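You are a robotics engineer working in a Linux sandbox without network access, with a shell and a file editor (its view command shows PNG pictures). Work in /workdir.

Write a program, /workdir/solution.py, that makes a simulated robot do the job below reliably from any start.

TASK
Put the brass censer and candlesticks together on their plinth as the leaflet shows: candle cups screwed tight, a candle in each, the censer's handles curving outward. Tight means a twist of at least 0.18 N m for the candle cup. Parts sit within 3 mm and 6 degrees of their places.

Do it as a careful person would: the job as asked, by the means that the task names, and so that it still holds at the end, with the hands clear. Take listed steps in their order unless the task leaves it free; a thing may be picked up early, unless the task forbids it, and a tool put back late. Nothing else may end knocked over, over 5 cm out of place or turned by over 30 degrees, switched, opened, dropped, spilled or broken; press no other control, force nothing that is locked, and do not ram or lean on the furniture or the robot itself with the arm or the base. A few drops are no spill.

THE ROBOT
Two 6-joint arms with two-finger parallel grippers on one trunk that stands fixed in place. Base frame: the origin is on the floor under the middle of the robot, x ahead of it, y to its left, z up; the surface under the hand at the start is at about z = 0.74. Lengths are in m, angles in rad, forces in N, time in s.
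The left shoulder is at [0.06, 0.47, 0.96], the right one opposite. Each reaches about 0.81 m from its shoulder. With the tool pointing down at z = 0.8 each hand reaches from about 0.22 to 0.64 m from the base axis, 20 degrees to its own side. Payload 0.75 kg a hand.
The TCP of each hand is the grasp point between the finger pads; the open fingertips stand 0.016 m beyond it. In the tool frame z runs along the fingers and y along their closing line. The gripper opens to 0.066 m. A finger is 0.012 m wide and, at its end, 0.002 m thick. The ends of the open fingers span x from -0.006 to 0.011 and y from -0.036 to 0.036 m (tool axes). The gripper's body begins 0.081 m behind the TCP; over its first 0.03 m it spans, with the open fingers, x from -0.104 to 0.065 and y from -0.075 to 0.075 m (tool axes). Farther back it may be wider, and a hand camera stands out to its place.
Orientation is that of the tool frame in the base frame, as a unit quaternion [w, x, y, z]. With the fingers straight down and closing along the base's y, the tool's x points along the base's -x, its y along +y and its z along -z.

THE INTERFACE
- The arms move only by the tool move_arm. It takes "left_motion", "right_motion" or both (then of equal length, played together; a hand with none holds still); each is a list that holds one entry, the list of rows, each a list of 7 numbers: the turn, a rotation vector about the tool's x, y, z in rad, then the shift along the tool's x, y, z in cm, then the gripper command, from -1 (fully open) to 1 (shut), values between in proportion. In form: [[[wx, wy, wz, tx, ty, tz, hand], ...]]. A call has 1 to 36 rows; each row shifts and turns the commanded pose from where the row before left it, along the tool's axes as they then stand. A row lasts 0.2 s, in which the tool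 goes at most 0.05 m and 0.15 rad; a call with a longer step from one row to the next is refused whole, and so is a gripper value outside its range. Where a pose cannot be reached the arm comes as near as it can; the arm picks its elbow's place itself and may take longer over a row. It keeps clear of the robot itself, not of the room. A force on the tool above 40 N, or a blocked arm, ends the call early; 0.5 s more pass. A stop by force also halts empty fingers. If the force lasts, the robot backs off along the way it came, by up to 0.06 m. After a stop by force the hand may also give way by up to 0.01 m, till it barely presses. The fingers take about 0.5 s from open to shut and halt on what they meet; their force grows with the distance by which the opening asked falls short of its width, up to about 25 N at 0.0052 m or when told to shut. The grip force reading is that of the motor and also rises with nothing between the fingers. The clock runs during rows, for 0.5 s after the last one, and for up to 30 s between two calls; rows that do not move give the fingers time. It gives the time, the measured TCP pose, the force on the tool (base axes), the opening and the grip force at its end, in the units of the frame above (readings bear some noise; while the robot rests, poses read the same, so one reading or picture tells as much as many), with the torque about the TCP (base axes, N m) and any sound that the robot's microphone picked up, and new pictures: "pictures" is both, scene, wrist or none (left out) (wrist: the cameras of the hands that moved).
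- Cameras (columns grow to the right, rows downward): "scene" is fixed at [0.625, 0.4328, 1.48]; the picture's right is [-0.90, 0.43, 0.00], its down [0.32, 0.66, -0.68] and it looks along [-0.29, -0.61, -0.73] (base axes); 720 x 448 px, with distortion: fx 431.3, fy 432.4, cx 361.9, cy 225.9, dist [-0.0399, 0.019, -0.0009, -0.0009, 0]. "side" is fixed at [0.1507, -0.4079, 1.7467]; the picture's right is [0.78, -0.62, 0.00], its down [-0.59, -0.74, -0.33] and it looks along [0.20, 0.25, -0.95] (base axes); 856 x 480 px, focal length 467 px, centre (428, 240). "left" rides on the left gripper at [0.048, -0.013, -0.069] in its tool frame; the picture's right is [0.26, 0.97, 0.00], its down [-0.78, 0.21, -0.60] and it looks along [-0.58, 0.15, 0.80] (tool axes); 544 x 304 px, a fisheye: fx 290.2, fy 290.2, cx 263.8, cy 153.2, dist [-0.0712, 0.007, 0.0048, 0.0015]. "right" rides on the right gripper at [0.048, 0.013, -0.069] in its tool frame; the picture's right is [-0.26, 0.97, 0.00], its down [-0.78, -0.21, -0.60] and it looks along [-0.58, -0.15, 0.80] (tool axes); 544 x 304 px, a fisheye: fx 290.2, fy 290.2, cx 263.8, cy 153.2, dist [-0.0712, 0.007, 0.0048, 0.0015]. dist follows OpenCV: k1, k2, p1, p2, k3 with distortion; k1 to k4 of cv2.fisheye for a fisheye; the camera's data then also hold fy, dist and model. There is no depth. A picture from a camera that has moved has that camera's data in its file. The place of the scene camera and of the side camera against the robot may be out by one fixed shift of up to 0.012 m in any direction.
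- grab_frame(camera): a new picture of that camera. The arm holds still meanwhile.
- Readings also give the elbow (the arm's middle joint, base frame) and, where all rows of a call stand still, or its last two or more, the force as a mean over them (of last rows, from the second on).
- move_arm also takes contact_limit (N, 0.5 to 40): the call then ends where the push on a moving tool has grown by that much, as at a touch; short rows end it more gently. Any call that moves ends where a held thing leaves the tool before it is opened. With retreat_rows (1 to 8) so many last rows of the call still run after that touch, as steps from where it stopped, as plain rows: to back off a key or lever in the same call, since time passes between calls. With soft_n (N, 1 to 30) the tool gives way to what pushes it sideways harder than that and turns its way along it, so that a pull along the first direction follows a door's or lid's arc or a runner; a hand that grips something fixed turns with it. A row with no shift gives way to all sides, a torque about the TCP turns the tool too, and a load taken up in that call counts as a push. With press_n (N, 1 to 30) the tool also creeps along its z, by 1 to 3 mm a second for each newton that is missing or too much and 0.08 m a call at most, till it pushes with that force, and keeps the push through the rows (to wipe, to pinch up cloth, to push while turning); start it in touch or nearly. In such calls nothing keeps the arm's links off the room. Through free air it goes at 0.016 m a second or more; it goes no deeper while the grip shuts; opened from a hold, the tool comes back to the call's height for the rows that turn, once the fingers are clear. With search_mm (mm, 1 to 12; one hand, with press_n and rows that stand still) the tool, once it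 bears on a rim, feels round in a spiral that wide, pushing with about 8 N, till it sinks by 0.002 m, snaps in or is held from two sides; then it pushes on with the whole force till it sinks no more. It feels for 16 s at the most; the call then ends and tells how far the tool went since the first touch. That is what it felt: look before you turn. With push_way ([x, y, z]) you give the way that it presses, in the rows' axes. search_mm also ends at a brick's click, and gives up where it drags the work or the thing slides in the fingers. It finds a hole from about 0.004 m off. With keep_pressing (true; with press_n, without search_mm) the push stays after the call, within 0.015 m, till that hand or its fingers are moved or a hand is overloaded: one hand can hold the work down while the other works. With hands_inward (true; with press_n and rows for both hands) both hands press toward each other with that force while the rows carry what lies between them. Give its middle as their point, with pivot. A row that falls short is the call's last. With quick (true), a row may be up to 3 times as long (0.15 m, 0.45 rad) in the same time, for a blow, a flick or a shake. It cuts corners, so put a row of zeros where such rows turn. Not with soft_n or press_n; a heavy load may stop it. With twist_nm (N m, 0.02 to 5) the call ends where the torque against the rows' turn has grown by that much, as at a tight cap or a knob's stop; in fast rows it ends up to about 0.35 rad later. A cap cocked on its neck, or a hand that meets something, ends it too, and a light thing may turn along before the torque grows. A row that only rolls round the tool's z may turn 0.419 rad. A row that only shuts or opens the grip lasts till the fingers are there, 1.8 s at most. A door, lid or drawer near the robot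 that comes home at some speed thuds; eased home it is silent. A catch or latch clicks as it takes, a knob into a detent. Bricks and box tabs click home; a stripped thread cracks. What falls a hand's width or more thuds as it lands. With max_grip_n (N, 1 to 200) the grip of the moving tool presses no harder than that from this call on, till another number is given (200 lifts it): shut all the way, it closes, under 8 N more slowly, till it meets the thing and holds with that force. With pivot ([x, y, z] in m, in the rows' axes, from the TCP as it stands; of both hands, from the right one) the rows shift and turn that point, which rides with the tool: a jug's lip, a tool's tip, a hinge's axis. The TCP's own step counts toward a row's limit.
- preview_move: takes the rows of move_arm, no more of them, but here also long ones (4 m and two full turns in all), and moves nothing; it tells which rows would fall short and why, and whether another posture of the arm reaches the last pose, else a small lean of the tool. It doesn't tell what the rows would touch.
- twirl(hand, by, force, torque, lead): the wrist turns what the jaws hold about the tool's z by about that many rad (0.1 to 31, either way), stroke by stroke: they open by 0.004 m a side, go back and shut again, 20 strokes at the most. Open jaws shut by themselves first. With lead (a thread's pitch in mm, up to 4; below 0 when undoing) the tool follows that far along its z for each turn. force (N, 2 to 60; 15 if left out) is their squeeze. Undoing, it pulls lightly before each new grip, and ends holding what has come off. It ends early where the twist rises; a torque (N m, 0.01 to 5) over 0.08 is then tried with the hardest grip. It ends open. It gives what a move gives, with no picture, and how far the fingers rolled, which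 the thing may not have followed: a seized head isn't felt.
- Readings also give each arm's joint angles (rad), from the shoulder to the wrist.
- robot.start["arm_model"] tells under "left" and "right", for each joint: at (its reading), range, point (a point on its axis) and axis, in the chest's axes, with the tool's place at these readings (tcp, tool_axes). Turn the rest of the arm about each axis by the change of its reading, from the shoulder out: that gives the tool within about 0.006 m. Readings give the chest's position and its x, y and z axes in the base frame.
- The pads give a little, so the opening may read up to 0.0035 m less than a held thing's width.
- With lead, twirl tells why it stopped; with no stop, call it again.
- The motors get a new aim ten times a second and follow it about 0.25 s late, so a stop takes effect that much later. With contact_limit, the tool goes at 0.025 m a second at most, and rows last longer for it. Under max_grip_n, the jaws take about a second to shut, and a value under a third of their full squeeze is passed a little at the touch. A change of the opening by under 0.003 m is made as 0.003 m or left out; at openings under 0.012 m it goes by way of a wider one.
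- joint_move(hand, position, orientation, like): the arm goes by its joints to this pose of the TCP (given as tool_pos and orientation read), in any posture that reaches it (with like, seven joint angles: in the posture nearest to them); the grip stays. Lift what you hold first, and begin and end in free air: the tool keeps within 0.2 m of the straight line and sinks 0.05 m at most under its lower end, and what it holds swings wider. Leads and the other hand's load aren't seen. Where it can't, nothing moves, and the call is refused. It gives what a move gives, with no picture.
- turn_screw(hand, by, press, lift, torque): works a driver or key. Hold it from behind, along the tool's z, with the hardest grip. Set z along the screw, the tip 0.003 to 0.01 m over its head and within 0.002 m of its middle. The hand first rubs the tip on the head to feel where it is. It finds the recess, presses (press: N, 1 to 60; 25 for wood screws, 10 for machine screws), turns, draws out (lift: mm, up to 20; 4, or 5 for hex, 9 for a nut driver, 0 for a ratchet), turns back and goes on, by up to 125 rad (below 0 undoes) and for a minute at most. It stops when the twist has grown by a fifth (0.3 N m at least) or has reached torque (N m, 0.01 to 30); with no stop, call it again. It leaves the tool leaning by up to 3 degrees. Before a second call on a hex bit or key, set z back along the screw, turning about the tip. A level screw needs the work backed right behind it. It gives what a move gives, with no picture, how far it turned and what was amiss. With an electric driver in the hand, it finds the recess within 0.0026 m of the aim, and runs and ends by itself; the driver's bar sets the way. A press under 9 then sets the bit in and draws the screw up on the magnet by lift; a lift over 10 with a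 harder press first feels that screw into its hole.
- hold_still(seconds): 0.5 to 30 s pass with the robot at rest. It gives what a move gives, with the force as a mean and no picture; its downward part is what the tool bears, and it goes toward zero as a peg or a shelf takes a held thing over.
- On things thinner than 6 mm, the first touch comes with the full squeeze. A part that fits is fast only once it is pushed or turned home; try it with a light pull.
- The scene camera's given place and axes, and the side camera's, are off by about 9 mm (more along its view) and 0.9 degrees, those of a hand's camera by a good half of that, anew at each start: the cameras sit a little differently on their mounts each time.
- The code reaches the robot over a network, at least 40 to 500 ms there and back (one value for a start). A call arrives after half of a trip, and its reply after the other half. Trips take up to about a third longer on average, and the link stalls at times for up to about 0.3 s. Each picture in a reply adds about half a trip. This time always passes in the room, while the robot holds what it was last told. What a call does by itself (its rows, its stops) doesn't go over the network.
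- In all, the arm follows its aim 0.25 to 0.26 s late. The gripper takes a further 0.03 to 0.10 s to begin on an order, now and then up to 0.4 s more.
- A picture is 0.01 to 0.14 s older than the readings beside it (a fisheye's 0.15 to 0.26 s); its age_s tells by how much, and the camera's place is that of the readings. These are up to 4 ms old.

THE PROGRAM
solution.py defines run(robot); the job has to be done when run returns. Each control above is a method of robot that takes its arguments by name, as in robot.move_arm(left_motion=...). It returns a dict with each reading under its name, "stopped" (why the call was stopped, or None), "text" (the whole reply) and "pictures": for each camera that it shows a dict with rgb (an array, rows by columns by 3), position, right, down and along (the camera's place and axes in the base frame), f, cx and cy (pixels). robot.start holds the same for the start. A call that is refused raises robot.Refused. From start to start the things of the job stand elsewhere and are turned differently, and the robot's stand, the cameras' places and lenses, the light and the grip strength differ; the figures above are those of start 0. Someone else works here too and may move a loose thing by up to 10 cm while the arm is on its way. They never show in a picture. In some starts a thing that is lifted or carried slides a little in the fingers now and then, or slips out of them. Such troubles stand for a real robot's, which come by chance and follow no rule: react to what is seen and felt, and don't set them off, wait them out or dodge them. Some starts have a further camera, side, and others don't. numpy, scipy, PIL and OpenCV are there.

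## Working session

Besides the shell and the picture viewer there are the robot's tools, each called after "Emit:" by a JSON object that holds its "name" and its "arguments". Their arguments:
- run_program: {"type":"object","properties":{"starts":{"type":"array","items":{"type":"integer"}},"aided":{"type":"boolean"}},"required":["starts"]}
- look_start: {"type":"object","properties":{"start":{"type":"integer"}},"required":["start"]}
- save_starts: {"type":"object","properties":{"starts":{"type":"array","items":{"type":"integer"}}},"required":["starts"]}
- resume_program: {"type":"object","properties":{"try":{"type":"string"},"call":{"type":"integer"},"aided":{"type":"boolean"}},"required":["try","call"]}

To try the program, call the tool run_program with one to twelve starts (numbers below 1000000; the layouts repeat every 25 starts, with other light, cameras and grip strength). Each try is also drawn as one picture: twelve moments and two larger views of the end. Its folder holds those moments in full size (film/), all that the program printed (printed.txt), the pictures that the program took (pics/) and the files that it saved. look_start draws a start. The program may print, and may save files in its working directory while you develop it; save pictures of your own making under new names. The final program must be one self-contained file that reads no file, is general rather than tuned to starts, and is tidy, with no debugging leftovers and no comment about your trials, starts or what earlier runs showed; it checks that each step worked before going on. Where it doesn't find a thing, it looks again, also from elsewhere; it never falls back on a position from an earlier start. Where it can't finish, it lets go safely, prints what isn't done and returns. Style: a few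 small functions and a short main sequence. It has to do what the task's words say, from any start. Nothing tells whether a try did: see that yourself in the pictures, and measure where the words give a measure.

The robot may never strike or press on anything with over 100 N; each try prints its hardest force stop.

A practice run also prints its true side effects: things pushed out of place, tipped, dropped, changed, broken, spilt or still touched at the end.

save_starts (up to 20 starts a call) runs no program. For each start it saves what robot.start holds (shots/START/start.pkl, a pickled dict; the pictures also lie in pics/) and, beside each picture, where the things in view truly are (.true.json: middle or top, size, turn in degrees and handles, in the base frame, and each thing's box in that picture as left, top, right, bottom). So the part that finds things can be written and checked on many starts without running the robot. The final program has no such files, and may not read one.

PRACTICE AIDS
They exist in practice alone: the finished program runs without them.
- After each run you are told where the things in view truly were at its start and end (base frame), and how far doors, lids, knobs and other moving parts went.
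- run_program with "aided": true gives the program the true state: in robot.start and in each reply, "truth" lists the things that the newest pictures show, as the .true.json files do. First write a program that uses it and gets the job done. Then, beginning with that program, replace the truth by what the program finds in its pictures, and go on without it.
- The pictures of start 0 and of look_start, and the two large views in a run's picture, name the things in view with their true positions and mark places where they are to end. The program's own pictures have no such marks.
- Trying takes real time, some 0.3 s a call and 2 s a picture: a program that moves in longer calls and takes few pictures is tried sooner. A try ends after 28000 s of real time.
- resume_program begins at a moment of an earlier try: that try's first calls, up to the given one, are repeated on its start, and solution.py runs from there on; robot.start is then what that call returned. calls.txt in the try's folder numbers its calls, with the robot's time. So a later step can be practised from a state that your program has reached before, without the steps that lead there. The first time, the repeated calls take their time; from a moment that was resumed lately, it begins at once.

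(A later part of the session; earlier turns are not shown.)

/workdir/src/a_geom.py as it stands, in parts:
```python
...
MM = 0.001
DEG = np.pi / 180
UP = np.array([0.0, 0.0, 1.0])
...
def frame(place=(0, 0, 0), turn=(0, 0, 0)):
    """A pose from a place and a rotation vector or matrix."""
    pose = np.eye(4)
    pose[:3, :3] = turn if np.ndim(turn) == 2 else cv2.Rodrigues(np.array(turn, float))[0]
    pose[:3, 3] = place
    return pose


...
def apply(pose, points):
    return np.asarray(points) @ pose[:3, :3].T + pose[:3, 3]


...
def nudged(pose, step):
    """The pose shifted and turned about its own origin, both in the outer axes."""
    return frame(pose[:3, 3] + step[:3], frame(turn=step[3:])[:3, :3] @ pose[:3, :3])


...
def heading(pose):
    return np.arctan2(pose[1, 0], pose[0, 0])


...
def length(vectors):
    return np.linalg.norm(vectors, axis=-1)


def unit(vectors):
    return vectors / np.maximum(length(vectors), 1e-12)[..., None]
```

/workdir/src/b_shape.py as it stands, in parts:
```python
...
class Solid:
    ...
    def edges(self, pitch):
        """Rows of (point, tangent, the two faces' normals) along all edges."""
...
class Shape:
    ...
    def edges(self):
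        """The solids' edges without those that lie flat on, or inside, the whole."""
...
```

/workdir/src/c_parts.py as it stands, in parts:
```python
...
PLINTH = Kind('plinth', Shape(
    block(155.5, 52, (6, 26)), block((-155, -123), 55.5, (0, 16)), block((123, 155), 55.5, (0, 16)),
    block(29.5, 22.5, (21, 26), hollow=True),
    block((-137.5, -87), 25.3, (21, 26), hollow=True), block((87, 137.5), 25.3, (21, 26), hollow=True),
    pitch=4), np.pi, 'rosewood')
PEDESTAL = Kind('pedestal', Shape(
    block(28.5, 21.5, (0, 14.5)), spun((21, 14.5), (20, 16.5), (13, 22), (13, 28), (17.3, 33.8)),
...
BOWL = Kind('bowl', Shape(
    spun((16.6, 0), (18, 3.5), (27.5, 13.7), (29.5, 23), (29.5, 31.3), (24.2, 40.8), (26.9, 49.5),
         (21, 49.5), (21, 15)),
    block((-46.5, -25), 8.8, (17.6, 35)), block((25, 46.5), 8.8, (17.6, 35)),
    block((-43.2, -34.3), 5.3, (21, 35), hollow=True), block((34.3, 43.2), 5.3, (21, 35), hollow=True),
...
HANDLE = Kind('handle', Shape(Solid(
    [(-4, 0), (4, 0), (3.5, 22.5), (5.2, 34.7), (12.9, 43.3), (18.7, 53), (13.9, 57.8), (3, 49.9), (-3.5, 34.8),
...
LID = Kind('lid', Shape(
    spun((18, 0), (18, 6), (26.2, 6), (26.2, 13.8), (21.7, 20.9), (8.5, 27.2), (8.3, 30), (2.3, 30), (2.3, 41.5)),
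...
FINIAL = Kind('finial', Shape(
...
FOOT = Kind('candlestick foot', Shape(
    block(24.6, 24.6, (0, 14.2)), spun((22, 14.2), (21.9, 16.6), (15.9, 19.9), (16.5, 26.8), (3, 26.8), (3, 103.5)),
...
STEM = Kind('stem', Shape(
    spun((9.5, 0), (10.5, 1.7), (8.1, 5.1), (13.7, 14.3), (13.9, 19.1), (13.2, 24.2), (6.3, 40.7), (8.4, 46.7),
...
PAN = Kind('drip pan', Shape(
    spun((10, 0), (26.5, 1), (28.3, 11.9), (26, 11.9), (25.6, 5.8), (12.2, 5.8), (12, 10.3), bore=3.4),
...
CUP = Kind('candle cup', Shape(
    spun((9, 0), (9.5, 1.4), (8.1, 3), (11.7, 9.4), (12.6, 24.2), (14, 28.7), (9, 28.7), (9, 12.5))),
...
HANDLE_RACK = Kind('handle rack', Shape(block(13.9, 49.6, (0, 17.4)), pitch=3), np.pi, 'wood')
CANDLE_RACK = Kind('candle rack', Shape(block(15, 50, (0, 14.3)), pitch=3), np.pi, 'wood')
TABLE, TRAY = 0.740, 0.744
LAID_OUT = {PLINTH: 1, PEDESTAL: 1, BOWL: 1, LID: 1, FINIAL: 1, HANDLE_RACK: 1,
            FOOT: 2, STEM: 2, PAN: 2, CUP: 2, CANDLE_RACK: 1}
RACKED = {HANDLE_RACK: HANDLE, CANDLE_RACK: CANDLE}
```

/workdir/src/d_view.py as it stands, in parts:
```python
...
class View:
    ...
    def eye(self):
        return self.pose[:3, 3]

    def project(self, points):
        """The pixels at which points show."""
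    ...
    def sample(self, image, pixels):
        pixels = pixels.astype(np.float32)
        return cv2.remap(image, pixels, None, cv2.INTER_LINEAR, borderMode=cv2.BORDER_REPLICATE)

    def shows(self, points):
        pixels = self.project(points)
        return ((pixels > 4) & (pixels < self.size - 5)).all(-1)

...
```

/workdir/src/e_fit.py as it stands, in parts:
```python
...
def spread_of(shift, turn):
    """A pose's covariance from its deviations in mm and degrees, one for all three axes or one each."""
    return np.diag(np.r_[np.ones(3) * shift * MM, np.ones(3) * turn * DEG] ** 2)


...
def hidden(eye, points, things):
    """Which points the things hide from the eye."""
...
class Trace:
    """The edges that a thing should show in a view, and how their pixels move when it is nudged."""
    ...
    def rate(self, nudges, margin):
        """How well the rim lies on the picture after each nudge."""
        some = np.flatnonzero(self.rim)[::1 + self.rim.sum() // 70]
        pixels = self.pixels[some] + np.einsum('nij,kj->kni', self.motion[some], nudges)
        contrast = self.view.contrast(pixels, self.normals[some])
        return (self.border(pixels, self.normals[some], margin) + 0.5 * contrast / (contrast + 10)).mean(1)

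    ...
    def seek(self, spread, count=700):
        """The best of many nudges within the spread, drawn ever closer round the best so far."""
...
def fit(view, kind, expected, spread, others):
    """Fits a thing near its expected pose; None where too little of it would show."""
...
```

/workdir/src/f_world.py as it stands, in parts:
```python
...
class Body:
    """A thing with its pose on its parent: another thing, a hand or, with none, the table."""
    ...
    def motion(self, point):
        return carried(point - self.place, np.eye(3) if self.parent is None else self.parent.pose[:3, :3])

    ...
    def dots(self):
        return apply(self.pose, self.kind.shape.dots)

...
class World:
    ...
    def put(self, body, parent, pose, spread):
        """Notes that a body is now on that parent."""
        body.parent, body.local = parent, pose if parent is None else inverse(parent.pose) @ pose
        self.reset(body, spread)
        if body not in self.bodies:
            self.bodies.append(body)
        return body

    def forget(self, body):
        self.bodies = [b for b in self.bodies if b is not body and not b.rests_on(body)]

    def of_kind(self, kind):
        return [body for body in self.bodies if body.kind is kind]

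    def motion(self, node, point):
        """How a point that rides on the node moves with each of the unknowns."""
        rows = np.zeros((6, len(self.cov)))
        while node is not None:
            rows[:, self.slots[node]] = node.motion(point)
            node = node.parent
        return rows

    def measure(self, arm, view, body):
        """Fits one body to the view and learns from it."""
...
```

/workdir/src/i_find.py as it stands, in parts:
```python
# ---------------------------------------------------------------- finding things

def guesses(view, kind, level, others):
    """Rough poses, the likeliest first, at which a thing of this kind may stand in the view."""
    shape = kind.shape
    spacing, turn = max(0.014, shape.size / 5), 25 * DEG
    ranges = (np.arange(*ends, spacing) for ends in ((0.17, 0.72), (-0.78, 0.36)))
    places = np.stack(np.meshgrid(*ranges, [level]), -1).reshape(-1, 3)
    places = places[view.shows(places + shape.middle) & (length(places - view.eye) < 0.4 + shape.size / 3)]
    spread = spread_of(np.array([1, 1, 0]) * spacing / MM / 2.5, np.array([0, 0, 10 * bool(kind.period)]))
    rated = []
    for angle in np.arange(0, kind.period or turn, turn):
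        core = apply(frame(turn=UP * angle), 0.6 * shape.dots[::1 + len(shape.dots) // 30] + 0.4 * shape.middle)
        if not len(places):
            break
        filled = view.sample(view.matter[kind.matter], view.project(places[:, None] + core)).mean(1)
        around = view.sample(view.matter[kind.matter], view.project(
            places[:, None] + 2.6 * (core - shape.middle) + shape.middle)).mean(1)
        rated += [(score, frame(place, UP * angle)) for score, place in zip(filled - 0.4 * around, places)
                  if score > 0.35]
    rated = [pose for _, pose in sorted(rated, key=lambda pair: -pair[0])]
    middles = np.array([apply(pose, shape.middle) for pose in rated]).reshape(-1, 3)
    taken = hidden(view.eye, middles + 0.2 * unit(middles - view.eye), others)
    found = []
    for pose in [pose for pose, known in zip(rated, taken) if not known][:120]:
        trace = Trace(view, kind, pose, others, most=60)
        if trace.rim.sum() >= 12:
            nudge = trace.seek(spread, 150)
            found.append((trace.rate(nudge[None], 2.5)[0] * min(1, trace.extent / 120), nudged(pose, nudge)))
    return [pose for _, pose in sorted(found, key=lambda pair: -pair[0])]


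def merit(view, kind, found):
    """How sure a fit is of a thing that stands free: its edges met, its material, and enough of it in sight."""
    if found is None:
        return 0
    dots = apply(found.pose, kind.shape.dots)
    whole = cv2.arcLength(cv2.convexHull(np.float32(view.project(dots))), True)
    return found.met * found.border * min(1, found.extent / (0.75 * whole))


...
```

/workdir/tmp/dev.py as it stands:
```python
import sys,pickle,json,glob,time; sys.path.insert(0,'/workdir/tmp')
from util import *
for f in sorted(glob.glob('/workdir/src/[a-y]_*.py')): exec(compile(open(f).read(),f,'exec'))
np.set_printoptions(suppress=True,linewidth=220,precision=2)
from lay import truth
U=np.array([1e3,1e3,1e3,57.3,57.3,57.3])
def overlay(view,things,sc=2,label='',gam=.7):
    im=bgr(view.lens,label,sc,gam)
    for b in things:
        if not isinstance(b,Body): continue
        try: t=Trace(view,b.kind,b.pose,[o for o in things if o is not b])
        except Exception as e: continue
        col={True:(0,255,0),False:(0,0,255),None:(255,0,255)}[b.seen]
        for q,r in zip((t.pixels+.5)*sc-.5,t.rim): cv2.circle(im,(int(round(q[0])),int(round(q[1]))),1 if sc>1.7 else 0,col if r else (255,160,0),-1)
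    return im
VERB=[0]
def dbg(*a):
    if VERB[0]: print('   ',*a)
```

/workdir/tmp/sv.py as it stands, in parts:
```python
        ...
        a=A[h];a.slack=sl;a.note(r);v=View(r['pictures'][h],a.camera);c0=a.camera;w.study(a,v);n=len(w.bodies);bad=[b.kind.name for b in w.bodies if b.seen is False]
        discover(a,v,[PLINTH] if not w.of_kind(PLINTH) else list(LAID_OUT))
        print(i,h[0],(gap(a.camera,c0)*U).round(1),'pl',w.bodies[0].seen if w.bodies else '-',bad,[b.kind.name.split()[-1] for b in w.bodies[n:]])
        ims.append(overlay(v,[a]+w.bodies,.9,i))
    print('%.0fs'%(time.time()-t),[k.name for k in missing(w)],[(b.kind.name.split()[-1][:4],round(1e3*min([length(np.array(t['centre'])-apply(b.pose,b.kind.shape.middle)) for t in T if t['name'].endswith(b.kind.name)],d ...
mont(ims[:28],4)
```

```bash
cd /workdir; python - <<'E'
s=open('src/c_parts.py').read()
a=s.index('LAID_OUT'); b=s.index('RACKED')
s=s[:a]+'''CENSER_PARTS = (PEDESTAL, BOWL, LID, FINIAL, HANDLE_RACK)
CANDLESTICK_PARTS = (FOOT, STEM, PAN, CUP, CANDLE_RACK)
PAIRS = (HANDLE, FOOT, STEM, PAN, CUP, CANDLE)
'''+s[b:]
open('src/c_parts.py','w').write(s)
open('src/i_find.py','w').write('''# ---------------------------------------------------------------- finding things

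def seeds(view, kind, places, others):
    """Poses among the places at which the kind's material fills its shape in the view, the best first."""
    shape, rated = kind.shape, []
    places = places[view.shows(places + shape.middle) & (length(places - view.eye) < 0.38 + shape.size / 3)]
    places = places[~hidden(view.eye, places + shape.middle + 0.2 * unit(places + shape.middle - view.eye), others)]
    for angle in np.arange(0, kind.period or 0.1, 25 * DEG) if len(places) else ():
        spokes = apply(frame(turn=UP * angle), shape.dots[::1 + len(shape.dots) // 30] - shape.middle)
        inside, around = (view.sample(view.matter[kind.matter], view.project(
            places[:, None] + shape.middle + reach * spokes)).mean(1) for reach in (0.6, 1.6))
        rated += [(rate, frame(place, UP * angle)) for rate, place in zip(inside - 0.4 * around, places) if rate > 0.35]
    return [pose for _, pose in sorted(rated, key=lambda pair: -pair[0])[:120]]


def guesses(view, kind, area, others):
    """A few rough poses within the area (x range, y range) at which the kind's rim lies on the view's edges."""
    spacing = max(0.014, kind.shape.size / 5)
    level = TABLE if kind is PLINTH else TRAY
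    places = np.stack(np.meshgrid(*(np.arange(*ends, spacing) for ends in area), [level]), -1).reshape(-1, 3)
    spread = spread_of(np.array([1, 1, 0]) * spacing / MM / 2.5, np.array([0, 0, 10 * bool(kind.period)]))
    rated, best = [], []
    for pose in seeds(view, kind, places, others):
        trace = Trace(view, kind, pose, others, most=60)
        if trace.rim.sum() >= 12:
            nudge = trace.seek(spread, 150)
            rated.append((trace.rate(nudge[None], 2.5)[0] * min(1, trace.extent / 120), nudged(pose, nudge)))
    for _, pose in sorted(rated, key=lambda pair: -pair[0]):
        if sum(length(pose[:3, 3] - other[:3, 3]) < spacing for other in best) < 1 + bool(kind.period):
            best.append(pose)
    return best[:6]


def merit(view, kind, found):
    """How sure a fit is of a thing that stands free: its edges met, its material, and enough of it in sight."""
    if found is None:
        return 0
    hull = cv2.convexHull(np.float32(view.project(apply(found.pose, kind.shape.dots))))
    return found.met * found.border * min(1, found.extent / (0.75 * cv2.arcLength(hull, True)))


def matches(arm, view, kinds, area):
    """The merit, kind and pose of each likely thing in the view that is not known yet, the surest first."""
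    world, found = arm.world, []
    others = [arm, *world.bodies]
    for kind in kinds:
        for pose in guesses(view, kind, area, others):
            link = world.motion(arm, pose[:3, 3])
            spread = link @ world.cov @ link.T + spread_of(np.array([3, 3, 1.5]), np.array([0.3, 0.3, 4]))
            fitted = fit(view, kind, pose, spread, others)
            if (rate := merit(view, kind, fitted)) > 0.58:
                ray = fitted.pose[:3, 3] - view.eye
                place = view.eye + ray * (pose[2, 3] - view.eye[2]) / ray[2]
                found.append((rate, kind, frame(place, UP * heading(fitted.pose))))
            dbg('match', kind.name, pose[:2, 3] * 1000, round(float(rate), 2)) if rate > 0.45 else 0
    return sorted(found, key=lambda match: -match[0])


def covered(view, kind, pose, bodies):
    """Whether a known thing takes up the place of this one in the view."""
    middle = view.project(apply(pose, kind.shape.middle))
    hulls = (cv2.convexHull(np.float32(view.project(body.dots))) for body in bodies if body.kind not in RACKED)
    return any(cv2.pointPolygonTest(hull, middle.tolist(), False) >= 0 for hull in hulls)


def missing(world, kinds):
    return [kind for kind in kinds if len(world.of_kind(kind)) < 1 + (kind in PAIRS)]


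def discover(arm, view, kinds, area):
    """Notes the missing things that show in the view, and drops those seen only once that it belies."""
    world = arm.world
    for body in world.bodies:
        if body.seen is False and body.sightings < 2:
            dbg('forget', body.kind.name)
            world.forget(body)
    for _, kind, pose in matches(arm, view, missing(world, kinds), area):
        if missing(world, [kind]) and not covered(view, kind, pose, world.bodies):
            spread = spread_of(np.array([4, 4, 0.3 if kind is PLINTH else 1.5]), np.array([0.1, 0.1, 4]))
            body = world.put(Body(kind), None, pose, spread)
            if not world.measure(arm, view, body):
                world.forget(body)


def fill_rack(arm, view, rack):
    """Notes what stands in each of a rack's two holes, and which way round."""
    world, kind, spread = arm.world, RACKED[rack.kind], spread_of(np.array([1, 1, 0.7]), np.array([1.5, 1.5, 3]))
    for side in (-30, 30):
        poses = [rack.pose @ frame(np.array([0, side, 2.5]) * MM, UP * turn) for turn in (0, np.pi)]
        if missing(world, [kind]) and all(length(b.place - poses[0][:3, 3]) > 0.02 for b in world.of_kind(kind)):
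            fits = [fit(view, kind, pose, spread, [arm, *world.bodies]) for pose in poses]
            rates = [found.met * found.border if found else 0 for found in fits]
            dbg('rack', kind.name, np.round(rates, 2))
            if max(rates) > 0.5:
                world.measure(arm, view, world.put(Body(kind), rack, poses[np.argmax(rates)], spread))


''')
s=open('tmp/sv.py').read()
s=s.replace("        discover(a,v,[PLINTH] if not w.of_kind(PLINTH) else list(LAID_OUT))","        discover(a,v,*(([PLINTH],((.17,.72),(-.45,0))) if i<4 else (CENSER_PARTS,((.17,.72),(-.78,-.35))) if h=='right' else (CANDLESTICK_PARTS,((.17,.72),(-.12,.36)))))").replace("missing(w)","missing(w,CENSER_PARTS+CANDLESTICK_PARTS)")
s=s.replace("        print(i,h[0]","        if bad or len(w.bodies)>n: print(i,h[0]")
open('tmp/sv.py','w').write(s)
E
cd tmp; python sv.py 009* 010* -v | grep -v '^left\|^right' | cut -c1-250 | awk '/match/{printf "%s %s|", $(NF-3)~/^[a-z]/?$(NF-3):$2$3, $NF; next}{print}'
```

```text
plinth[ 0.78|plinth[ 0.79|0 r [-10.4  -1.7  -2.   -0.1  -1.4   0.7] pl True [] ['plinth']
pedestal[ 0.7|pedestal[ 0.7|bowl[ 0.67|bowl[ 0.67|finial[ 0.72|4 r [-1.3 -0.2  3.9  0.3 -0.4 -0.1] pl None [] ['finial', 'pedestal', 'bowl']
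lid[ 0.77|handlerack 0.62|handlerack 0.62|5 r [ 1.6 -2.  -3.3  0.2  0.3 -0.5] pl True [] ['lid', 'rack']
foot 0.46|foot 0.46|stem 0.75|stem 0.71|drippan 0.76|cup 0.81|cup 0.83|cup 0.54|candlecup 0.64|rack 0.7|8 l [-5.7  7.3  0.9 -1.1  1.7 -2.6] pl True [] ['cup', 'cup', 'pan', 'stem', 'stem', 'rack']
candlestickfoot 0.72|foot 0.72|foot 0.66|foot 0.66|pan 0.64|pan 0.64|9 l [-2.2 -2.2  3.6 -0.5 -0.2  0. ] pl True [] ['foot', 'foot', 'pan']
6s [] [('plin', 10), ('fini', 9), ('pede', 6), ('bowl', 6), ('lid', 10), ('rack', 0), ('cup', 11), ('cup', 45), ('pan', 11), ('stem', 11), ('stem', 12), ('rack', 0), ('foot', 11), ('foot', 11), ('pan', 12)]
plinth[ 0.59|plinth[ 0.59|0 r [20.1  1.3  2.9  0.3  2.8 -1.4] pl True [] ['plinth']
pedestal[ 0.5|pedestal[ 0.5|bowl[ 0.67|bowl[ 0.67|finial[ 0.68|handlerack 0.59|handlerack 0.59|4 r [ 0.6  2.  -1.9  0.3  0.5 -0.3] pl True [] ['finial', 'bowl', 'rack']
pedestal[ 0.64|pedestal[ 0.64|pedestal[ 0.62|lid[ 0.7|5 r [-0.9  6.   1.8 -0.5 -0.3  0.2] pl True [] ['lid', 'pedestal']
stem 0.74|pan 0.77|cup 0.76|cup 0.49|cup 0.79|cup 0.48|rack 0.68|rack 0.68|8 l [12.8  1.  -1.8 -4.1  2.4 -2.6] pl True [] ['cup', 'pan', 'cup', 'stem', 'rack']
foot 0.76|foot 0.76|candlestickfoot 0.73|candlestickfoot 0.73|stem 0.8|pan 0.7|9 l [7.2 0.8 0.2 0.5 1.3 0.5] pl True [] ['stem', 'foot', 'foot', 'pan']
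6s [] [('plin', 9), ('fini', 5), ('bowl', 5), ('rack', 0), ('lid', 5), ('pede', 6), ('cup', 14), ('pan', 13), ('cup', 56), ('stem', 13), ('rack', 0), ('stem', 15), ('foot', 15), ('foot', 14), ('pan', 15)]
plinth[ 0.77|plinth[ 0.77|plinth[ 0.45|0 r [-13.4  -1.1   0.6  -1.5  -1.6   2.2] pl True [] ['plinth']
pedestal[ 0.57|pedestal[ 0.57|bowl[ 0.79|bowl[ 0.79|lid[ 0.72|handlerack 0.7|handlerack 0.7|4 r [-2.1 -1.9 -1.9  0.2 -0.4 -0. ] pl None [] ['bowl', 'lid', 'rack']
finial[ 0.83|5 r [-3.6 -0.6 -1.1 -0.5 -0.9  0.2] pl None [] ['finial']
pedestal[ 0.64|pedestal[ 0.65|7 r [-0.5  0.9  0.1 -0.6 -0.1  0. ] pl True [] ['pedestal']
stem 0.79|drippan 0.48|cup 0.81|cup 0.63|candlecup 0.77|rack 0.69|rack 0.69|8 l [-11.4   0.1  -2.9  -3.6   2.3   0. ] pl True [] ['cup', 'stem', 'cup', 'rack']
foot 0.75|foot 0.75|foot 0.77|foot 0.77|drippan 0.68|pan 0.76|9 l [ 1.  -2.4  6.9 -0.5  1.   0.1] pl None [] ['foot', 'pan', 'foot', 'pan']
stem 0.79|stem 0.73|10 l [-4.7  1.8  0.7  0.3 -0.2  0.1] pl True [] ['stem']
6s [] [('plin', 11), ('bowl', 8), ('lid', 10), ('rack', 0), ('fini', 10), ('pede', 10), ('cup', 54), ('stem', 11), ('cup', 11), ('rack', 0), ('foot', 11), ('pan', 12), ('foot', 11), ('pan', 12), ('stem', 11)]
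plinth[ 0.74|plinth[ 0.74|0 r [12.3  4.7 -2.3 -2.2  2.4  0.9] pl True [] ['plinth']
pedestal[ 0.72|pedestal[ 0.72|bowl[ 0.79|bowl[ 0.8|lid[ 0.79|finial[ 0.71|handlerack 0.65|handlerack 0.65|4 r [ 1.8 -1.3  1.   0.3  0.3 -0.2] pl None [] ['bowl', 'lid', 'pedestal', 'finial', 'rack']
stem 0.77|pan 0.8|cup 0.83|cup 0.8|cup 0.56|cup 0.55|rack 0.69|candlerack 0.69|8 l [ 5.9  0.3 -1.3 -0.1  0.3  0.6] pl True [] ['cup', 'cup', 'pan', 'stem', 'rack']
foot 0.64|foot 0.64|stem 0.82|pan 0.74|9 l [ 2.3  0.1 -2.2  0.6 -0.   0.1] pl True [] ['stem', 'pan', 'foot']
foot 0.78|foot 0.78|foot 0.76|foot 0.77|foot 0.72|foot 0.73|13 l [ 1.1  3.   0.1 -0.   0.1  0.1] pl True [] ['foot']
6s [] [('plin', 3), ('bowl', 6), ('lid', 7), ('pede', 6), ('fini', 6), ('rack', 0), ('cup', 5), ('cup', 54), ('pan', 4), ('stem', 4), ('rack', 0), ('stem', 6), ('pan', 5), ('foot', 5), ('foot', 4)]
```

```bash
cd /workdir; ls; ls src tmp runs; cat build.py; wc -l src/*
```

```text
build.py
pics
runs
shots
solution.py
src
start0
tmp
runs:
003_start0
004_start25
005_start25
006_start2
009_start10
010_start1
010_start12
010_start7

src:
a_geom.py
b_shape.py
c_parts.py
d_view.py
e_fit.py
f_world.py
g_arm.py
h_travel.py
i_find.py
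z_harness.py

tmp:
a.png
b.png
ba.pkl
ba.py
ba2.py
base0.py
col.pkl
col.py
dev.py
e1.py
fake.py
fing.py
fing2.py
k1.py
kin.py
lay.py
specs.py
sv.py
t.py
util.py
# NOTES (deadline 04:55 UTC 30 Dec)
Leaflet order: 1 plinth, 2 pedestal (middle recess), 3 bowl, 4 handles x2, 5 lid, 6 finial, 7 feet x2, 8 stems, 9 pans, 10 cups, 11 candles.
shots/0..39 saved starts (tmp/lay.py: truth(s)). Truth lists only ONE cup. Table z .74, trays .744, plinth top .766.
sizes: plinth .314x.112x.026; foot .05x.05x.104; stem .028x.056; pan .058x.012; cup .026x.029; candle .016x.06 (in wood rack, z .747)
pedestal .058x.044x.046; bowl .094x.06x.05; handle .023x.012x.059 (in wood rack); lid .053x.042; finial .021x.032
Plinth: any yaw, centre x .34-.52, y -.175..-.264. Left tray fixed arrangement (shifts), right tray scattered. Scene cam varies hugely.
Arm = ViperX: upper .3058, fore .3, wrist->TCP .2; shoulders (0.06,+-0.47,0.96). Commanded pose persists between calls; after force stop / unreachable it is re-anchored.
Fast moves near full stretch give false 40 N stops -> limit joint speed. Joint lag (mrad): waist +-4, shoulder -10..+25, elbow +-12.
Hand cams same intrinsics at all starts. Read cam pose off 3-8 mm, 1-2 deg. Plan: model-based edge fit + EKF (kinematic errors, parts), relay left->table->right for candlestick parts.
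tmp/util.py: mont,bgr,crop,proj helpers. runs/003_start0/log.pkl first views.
Avoid wrist singularity (wrist pitch joint < .3): it flips and arm goes wild. Real time ~2 s/picture.
"""python build.py [experiment.py]: dev build; python build.py final: tidy build."""
import glob, re, sys
src = ''.join(open(f).read() for f in sorted(glob.glob('/workdir/src/[a-y]_*.py')))
arg = sys.argv[1] if len(sys.argv) > 1 else None
if arg == 'final':
    src = ''.join(l for l in src.splitlines(True) if not l.lstrip().startswith('dbg(') and not l.rstrip().endswith('# dbg')).rstrip() + '\n'
else:
    src += '\n' + (src.count('def run(') and 'main = run\n' or '') + open('/workdir/src/z_harness.py').read()
    if arg: src += open(arg).read()
compile(src, 'solution.py', 'exec')
open('/workdir/solution.py', 'w').write(src); print(len(src.splitlines()), 'lines')
   74 src/a_geom.py
  137 src/b_shape.py
   62 src/c_parts.py
   71 src/d_view.py
  127 src/e_fit.py
  121 src/f_world.py
  286 src/g_arm.py
   61 src/h_travel.py
   97 src/i_find.py
   44 src/z_harness.py
 1080 total
```

```bash
cd /workdir; cat src/a_geom.py src/b_shape.py src/c_parts.py
```

```text
"""Puts the brass altar set together on its plinth, in the leaflet's order.

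The hand cameras do the measuring: the edges of known shapes are fitted to each picture, and one
filter keeps the parts' places together with the errors of the arms' readings.
"""
from dataclasses import dataclass

import cv2
import numpy as np
from scipy.linalg import block_diag
from scipy.spatial import ConvexHull
from scipy.spatial.transform import Rotation

MM = 0.001
DEG = np.pi / 180
UP = np.array([0.0, 0.0, 1.0])


# ---------------------------------------------------------------- poses

def frame(place=(0, 0, 0), turn=(0, 0, 0)):
    """A pose from a place and a rotation vector or matrix."""
    pose = np.eye(4)
    pose[:3, :3] = turn if np.ndim(turn) == 2 else cv2.Rodrigues(np.array(turn, float))[0]
    pose[:3, 3] = place
    return pose


def inverse(pose):
    return frame(-pose[:3, :3].T @ pose[:3, 3], pose[:3, :3].T)


def apply(pose, points):
    return np.asarray(points) @ pose[:3, :3].T + pose[:3, 3]


def rotvec(matrix):
    return Rotation.from_matrix(matrix).as_rotvec()


def nudged(pose, step):
    """The pose shifted and turned about its own origin, both in the outer axes."""
    return frame(pose[:3, 3] + step[:3], frame(turn=step[3:])[:3, :3] @ pose[:3, :3])


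def raised(pose, height):
    return frame(UP * height) @ pose


def gap(goal, pose):
    """The step that nudges pose into goal."""
    return np.r_[goal[:3, 3] - pose[:3, 3], rotvec(goal[:3, :3] @ pose[:3, :3].T)]


def heading(pose):
    return np.arctan2(pose[1, 0], pose[0, 0])


def lean(pose):
    return np.arccos(np.clip(pose[2, 2], -1, 1))


def wrap(angle, period=2 * np.pi):
    return (angle + period / 2) % period - period / 2


def length(vectors):
    return np.linalg.norm(vectors, axis=-1)


def unit(vectors):
    return vectors / np.maximum(length(vectors), 1e-12)[..., None]


# ---------------------------------------------------------------- shapes

class Solid:
    """A counter-clockwise outline (mm), spun about z or, given a depth range, drawn out along y."""
    CELL = 0.25 * MM

    def __init__(self, outline, depth=None, hollow=False):
        self.corners = np.array(outline, float) * MM
        self.depth = None if depth is None else np.array(depth, float) * MM
        self.hollow = hollow
        self.sides = np.roll(self.corners, -1, 0) - self.corners
        self.normals = unit(self.sides)[:, ::-1] * [1, -1]
        self.origin = self.corners.min(0) - 2 * MM
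        self.raster = None

    def holds(self, points, margin):
        """Which points lie inside by more than the margin."""
        if self.raster is None:
            cells = (self.corners - self.origin) / self.CELL
            image = np.zeros(np.int32(cells.max(0) + 9)[::-1], np.uint8)
            cv2.fillPoly(image, [np.int32(np.round(cells * 16))], 1, shift=4)
            if self.depth is None and self.corners[:, 0].min() == 0:
                image[:, :9] = image[:, 9:10]
            inner, outer = (cv2.distanceTransform(m, cv2.DIST_L2, 3) for m in (image, 1 - image))
            self.raster = np.where(image, inner - 1, -outer) * self.CELL
        x, y, z = np.moveaxis(points, -1, 0)
        across = np.hypot(x, y) if self.depth is None else x
        rows, cols = (np.clip((v - o) / self.CELL + 0.5, 0, n - 1).astype(int)
                      for v, o, n in zip((z, across), self.origin[::-1], self.raster.shape))
        inside = self.raster[rows, cols] > margin
        if self.depth is not None:
            inside &= (y > self.depth[0] + margin) & (y < self.depth[1] - margin)
        return inside

    def edges(self, pitch):
        """Rows of (point, tangent, the two faces' normals) along all edges."""
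        def spread(size):
            count = max(1, int(size / pitch + 0.3))
            return (np.arange(count)[:, None] + 0.5) / count

        def lift(pair, y=0.0):
            return np.array([pair[0], y, pair[1]])

        rows, along_y = [], np.array([0.0, 1.0, 0.0])
        for i, corner in enumerate(self.corners):
            before, after = self.normals[i - 1], self.normals[i]
            if self.depth is not None:
                near, far = self.depth
                rows.append((lift(corner, near) + spread(far - near) * along_y * (far - near),
                             along_y, lift(before), lift(after)))
                for y, sign in ((near, -1), (far, 1)):
                    rows.append((lift(corner, y) + spread(length(self.sides[i])) * lift(self.sides[i]),
                                 unit(lift(self.sides[i])), sign * along_y, lift(after)))
            elif corner[0] > 0:
                angle = 2 * np.pi * spread(max(2 * np.pi * corner[0], 12 * pitch))
                out = np.hstack([np.cos(angle), np.sin(angle), 0 * angle])
                rows.append((out * corner[0] + UP * corner[1], np.cross(UP, out),
                             out * before[0] + UP * before[1], out * after[0] + UP * after[1]))
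        edges = np.concatenate([np.stack(np.broadcast_arrays(*row), 1) for row in rows])
        edges[:, 2:] *= -1 if self.hollow else 1
        return edges

    def bands(self, pitch):
        """Rows of (radius, height, the normal's radial and upward part) over a spun solid's outside."""
        rows = [np.zeros((0, 4))]
        for corner, side, normal in zip(self.corners, self.sides, self.normals):
            if self.depth is None and normal[0] > 0.05:
                count = max(1, int(length(side) / pitch + 0.3))
                places = corner + (np.arange(count)[:, None] + 0.5) / count * side
                rows.append(np.c_[places, np.tile(normal, (count, 1))])
        return np.concatenate(rows)


def block(x, y, z, hollow=False):
    """A box from its ranges (mm); a single number stands for a range about zero."""
    x, y = ((-v, v) if np.isscalar(v) else v for v in (x, y))
    return Solid([(x[0], z[0]), (x[1], z[0]), (x[1], z[1]), (x[0], z[1])], y, hollow)


class Shape:
    """A union of solids with pockets, which can tell what edges it shows to an eye."""

    def __init__(self, *solids, pitch=1.5):
        self.solids, self.pitch = solids, pitch * MM
        self.all_edges = np.concatenate([s.edges(self.pitch) for s in solids])
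        self.bands = np.concatenate([s.bands(self.pitch) for s in solids])
        self.low, self.high = self.all_edges[:, 0].min(0), self.all_edges[:, 0].max(0)
        self.size, self.middle = length(self.high - self.low), (self.low + self.high) / 2
        self.dots = np.unique(np.round(self.all_edges[:, 0] / (4 * MM)), axis=0, return_index=True)[1]
        self.dots, self.real = self.all_edges[self.dots, 0], None

    def holds(self, points, margin=0.25 * MM):
        inside = np.zeros(points.shape[:-1], bool)
        for solid in self.solids:
            inside = inside & ~solid.holds(points, -margin) if solid.hollow else inside | solid.holds(points, margin)
        return inside

    def edges(self):
        """The solids' edges without those that lie flat on, or inside, the whole."""
        if self.real is None:
            point, _, first, second = np.moveaxis(self.all_edges, 1, 0)
            ring = np.linspace(0, 2 * np.pi, 24, endpoint=False)[:, None, None] + 0.13
            around = np.cos(ring) * first + np.sin(ring) * np.cross(self.all_edges[:, 1], first)
            filled = self.holds(point + 1.2 * MM * around, 0).mean(0)
            sharp = (first * second).sum(1) < 0.5
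            self.real = (filled > 0) & (filled < 0.9) & ~(sharp & (abs(filled - 0.5) < 0.09))
        return self.all_edges[self.real]

    def outline(self, eye):
        """Points, tangents, outward directions, and which of them are contours and which are creases."""
        point, tangent, first, second = np.moveaxis(self.edges(), 1, 0)
        facing = [(n * (eye - point)).sum(1) > 0 for n in (first, second)]
        contour = facing[0] != facing[1]
        crease = facing[0] & facing[1] & ((first * second).sum(1) < 0.7)
        parts = [(point, tangent, first + second, contour, crease)]
        radius, height, outward, upward = self.bands.T
        cosine = (radius - upward * (eye[2] - height) / outward) / max(np.hypot(*eye[:2]), 1e-6)
        for sign in (-1, 1):
            angle = np.arctan2(eye[1], eye[0]) + sign * np.arccos(np.clip(cosine, -1, 1))
            out = np.c_[np.cos(angle), np.sin(angle), 0 * angle]
            parts.append((out * radius[:, None] + np.outer(height, UP), np.outer(outward, UP) - out * upward[:, None],
                          out * outward[:, None] + np.outer(upward, UP), abs(cosine) < 1, np.zeros(len(out), bool)))
        return [np.concatenate(column) for column in zip(*parts)]

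    def hides(self, eye, points, margin=0.25 * MM):
        """Which points this shape hides from the eye; all in the shape's own frame."""
        rays = eye - points
        with np.errstate(divide='ignore', invalid='ignore'):
            ends = (np.array([self.low, self.high])[:, None] - points) / rays
        enter, leave = np.maximum(ends.min(0).max(1), 0), np.minimum(ends.max(0).min(1), 1)
        hit = enter < leave
        if hit.any():
            steps = enter[hit, None] + (leave - enter)[hit, None] * np.linspace(0.1, 1, 40) ** 1.6
            hit[hit] = self.holds(points[hit, None] + steps[..., None] * rays[hit, None], margin).any(1)
        return hit


# ---------------------------------------------------------------- the parts (mm, z up from the underside)

def spun(*profile, bore=0):
    """A turned solid from its (radius, height) profile, going up the outside."""
    return Solid([(bore, profile[0][1]), *profile, (bore, profile[-1][1])])


@dataclass(eq=False)
class Kind:
    name: str
    shape: Shape
    period: float = 0       # the least turn that leaves it the same; 0 for a round thing
    matter: str = 'brass'
    grip: tuple = (0, 0)    # the x and z at which the fingers take it
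    width: float = 0        # its width there


PLINTH = Kind('plinth', Shape(
    block(155.5, 52, (6, 26)), block((-155, -123), 55.5, (0, 16)), block((123, 155), 55.5, (0, 16)),
    block(29.5, 22.5, (21, 26), hollow=True),
    block((-137.5, -87), 25.3, (21, 26), hollow=True), block((87, 137.5), 25.3, (21, 26), hollow=True),
    pitch=4), np.pi, 'rosewood')
PEDESTAL = Kind('pedestal', Shape(
    block(28.5, 21.5, (0, 14.5)), spun((21, 14.5), (20, 16.5), (13, 22), (13, 28), (17.3, 33.8)),
    block(7.3, 4.3, (33.8, 45.7)), pitch=2), np.pi, grip=(0, 43), width=8.6)
BOWL = Kind('bowl', Shape(
    spun((16.6, 0), (18, 3.5), (27.5, 13.7), (29.5, 23), (29.5, 31.3), (24.2, 40.8), (26.9, 49.5),
         (21, 49.5), (21, 15)),
    block((-46.5, -25), 8.8, (17.6, 35)), block((25, 46.5), 8.8, (17.6, 35)),
    block((-43.2, -34.3), 5.3, (21, 35), hollow=True), block((34.3, 43.2), 5.3, (21, 35), hollow=True),
    pitch=2), np.pi, grip=(0, 49), width=54)
HANDLE = Kind('handle', Shape(Solid(
    [(-4, 0), (4, 0), (3.5, 22.5), (5.2, 34.7), (12.9, 43.3), (18.7, 53), (13.9, 57.8), (3, 49.9), (-3.5, 34.8),
     (-4, 22.5)], (-5.6, 5.6))), 2 * np.pi, grip=(3.5, 38), width=11.5)
LID = Kind('lid', Shape(
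    spun((18, 0), (18, 6), (26.2, 6), (26.2, 13.8), (21.7, 20.9), (8.5, 27.2), (8.3, 30), (2.3, 30), (2.3, 41.5)),
    pitch=2), grip=(0, 39.5), width=4.6)
FINIAL = Kind('finial', Shape(
    spun((7.8, 0), (7.5, 2), (5.5, 4), (8.5, 7.5), (10.7, 13.8), (6.7, 22), (1.1, 30.5))), grip=(0, 15), width=21)
FOOT = Kind('candlestick foot', Shape(
    block(24.6, 24.6, (0, 14.2)), spun((22, 14.2), (21.9, 16.6), (15.9, 19.9), (16.5, 26.8), (3, 26.8), (3, 103.5)),
    pitch=2), np.pi / 2, grip=(0, 70), width=6)
STEM = Kind('stem', Shape(
    spun((9.5, 0), (10.5, 1.7), (8.1, 5.1), (13.7, 14.3), (13.9, 19.1), (13.2, 24.2), (6.3, 40.7), (8.4, 46.7),
         (10.6, 50.6), (7.5, 53), (9.5, 56), bore=3.6)), grip=(0, 19), width=27.8)
PAN = Kind('drip pan', Shape(
    spun((10, 0), (26.5, 1), (28.3, 11.9), (26, 11.9), (25.6, 5.8), (12.2, 5.8), (12, 10.3), bore=3.4),
    pitch=2.5), grip=(0, 11), width=57)
CUP = Kind('candle cup', Shape(
    spun((9, 0), (9.5, 1.4), (8.1, 3), (11.7, 9.4), (12.6, 24.2), (14, 28.7), (9, 28.7), (9, 12.5))),
    grip=(0, 26), width=26.5)
CANDLE = Kind('candle', Shape(spun((8, 0), (8, 53.5), (3, 60)), pitch=2), matter='wax', grip=(0, 42), width=16)
HANDLE_RACK = Kind('handle rack', Shape(block(13.9, 49.6, (0, 17.4)), pitch=3), np.pi, 'wood')
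CANDLE_RACK = Kind('candle rack', Shape(block(15, 50, (0, 14.3)), pitch=3), np.pi, 'wood')

TABLE, TRAY = 0.740, 0.744
CENSER_PARTS = (PEDESTAL, BOWL, LID, FINIAL, HANDLE_RACK)
CANDLESTICK_PARTS = (FOOT, STEM, PAN, CUP, CANDLE_RACK)
PAIRS = (HANDLE, FOOT, STEM, PAN, CUP, CANDLE)
RACKED = {HANDLE_RACK: HANDLE, CANDLE_RACK: CANDLE}
```

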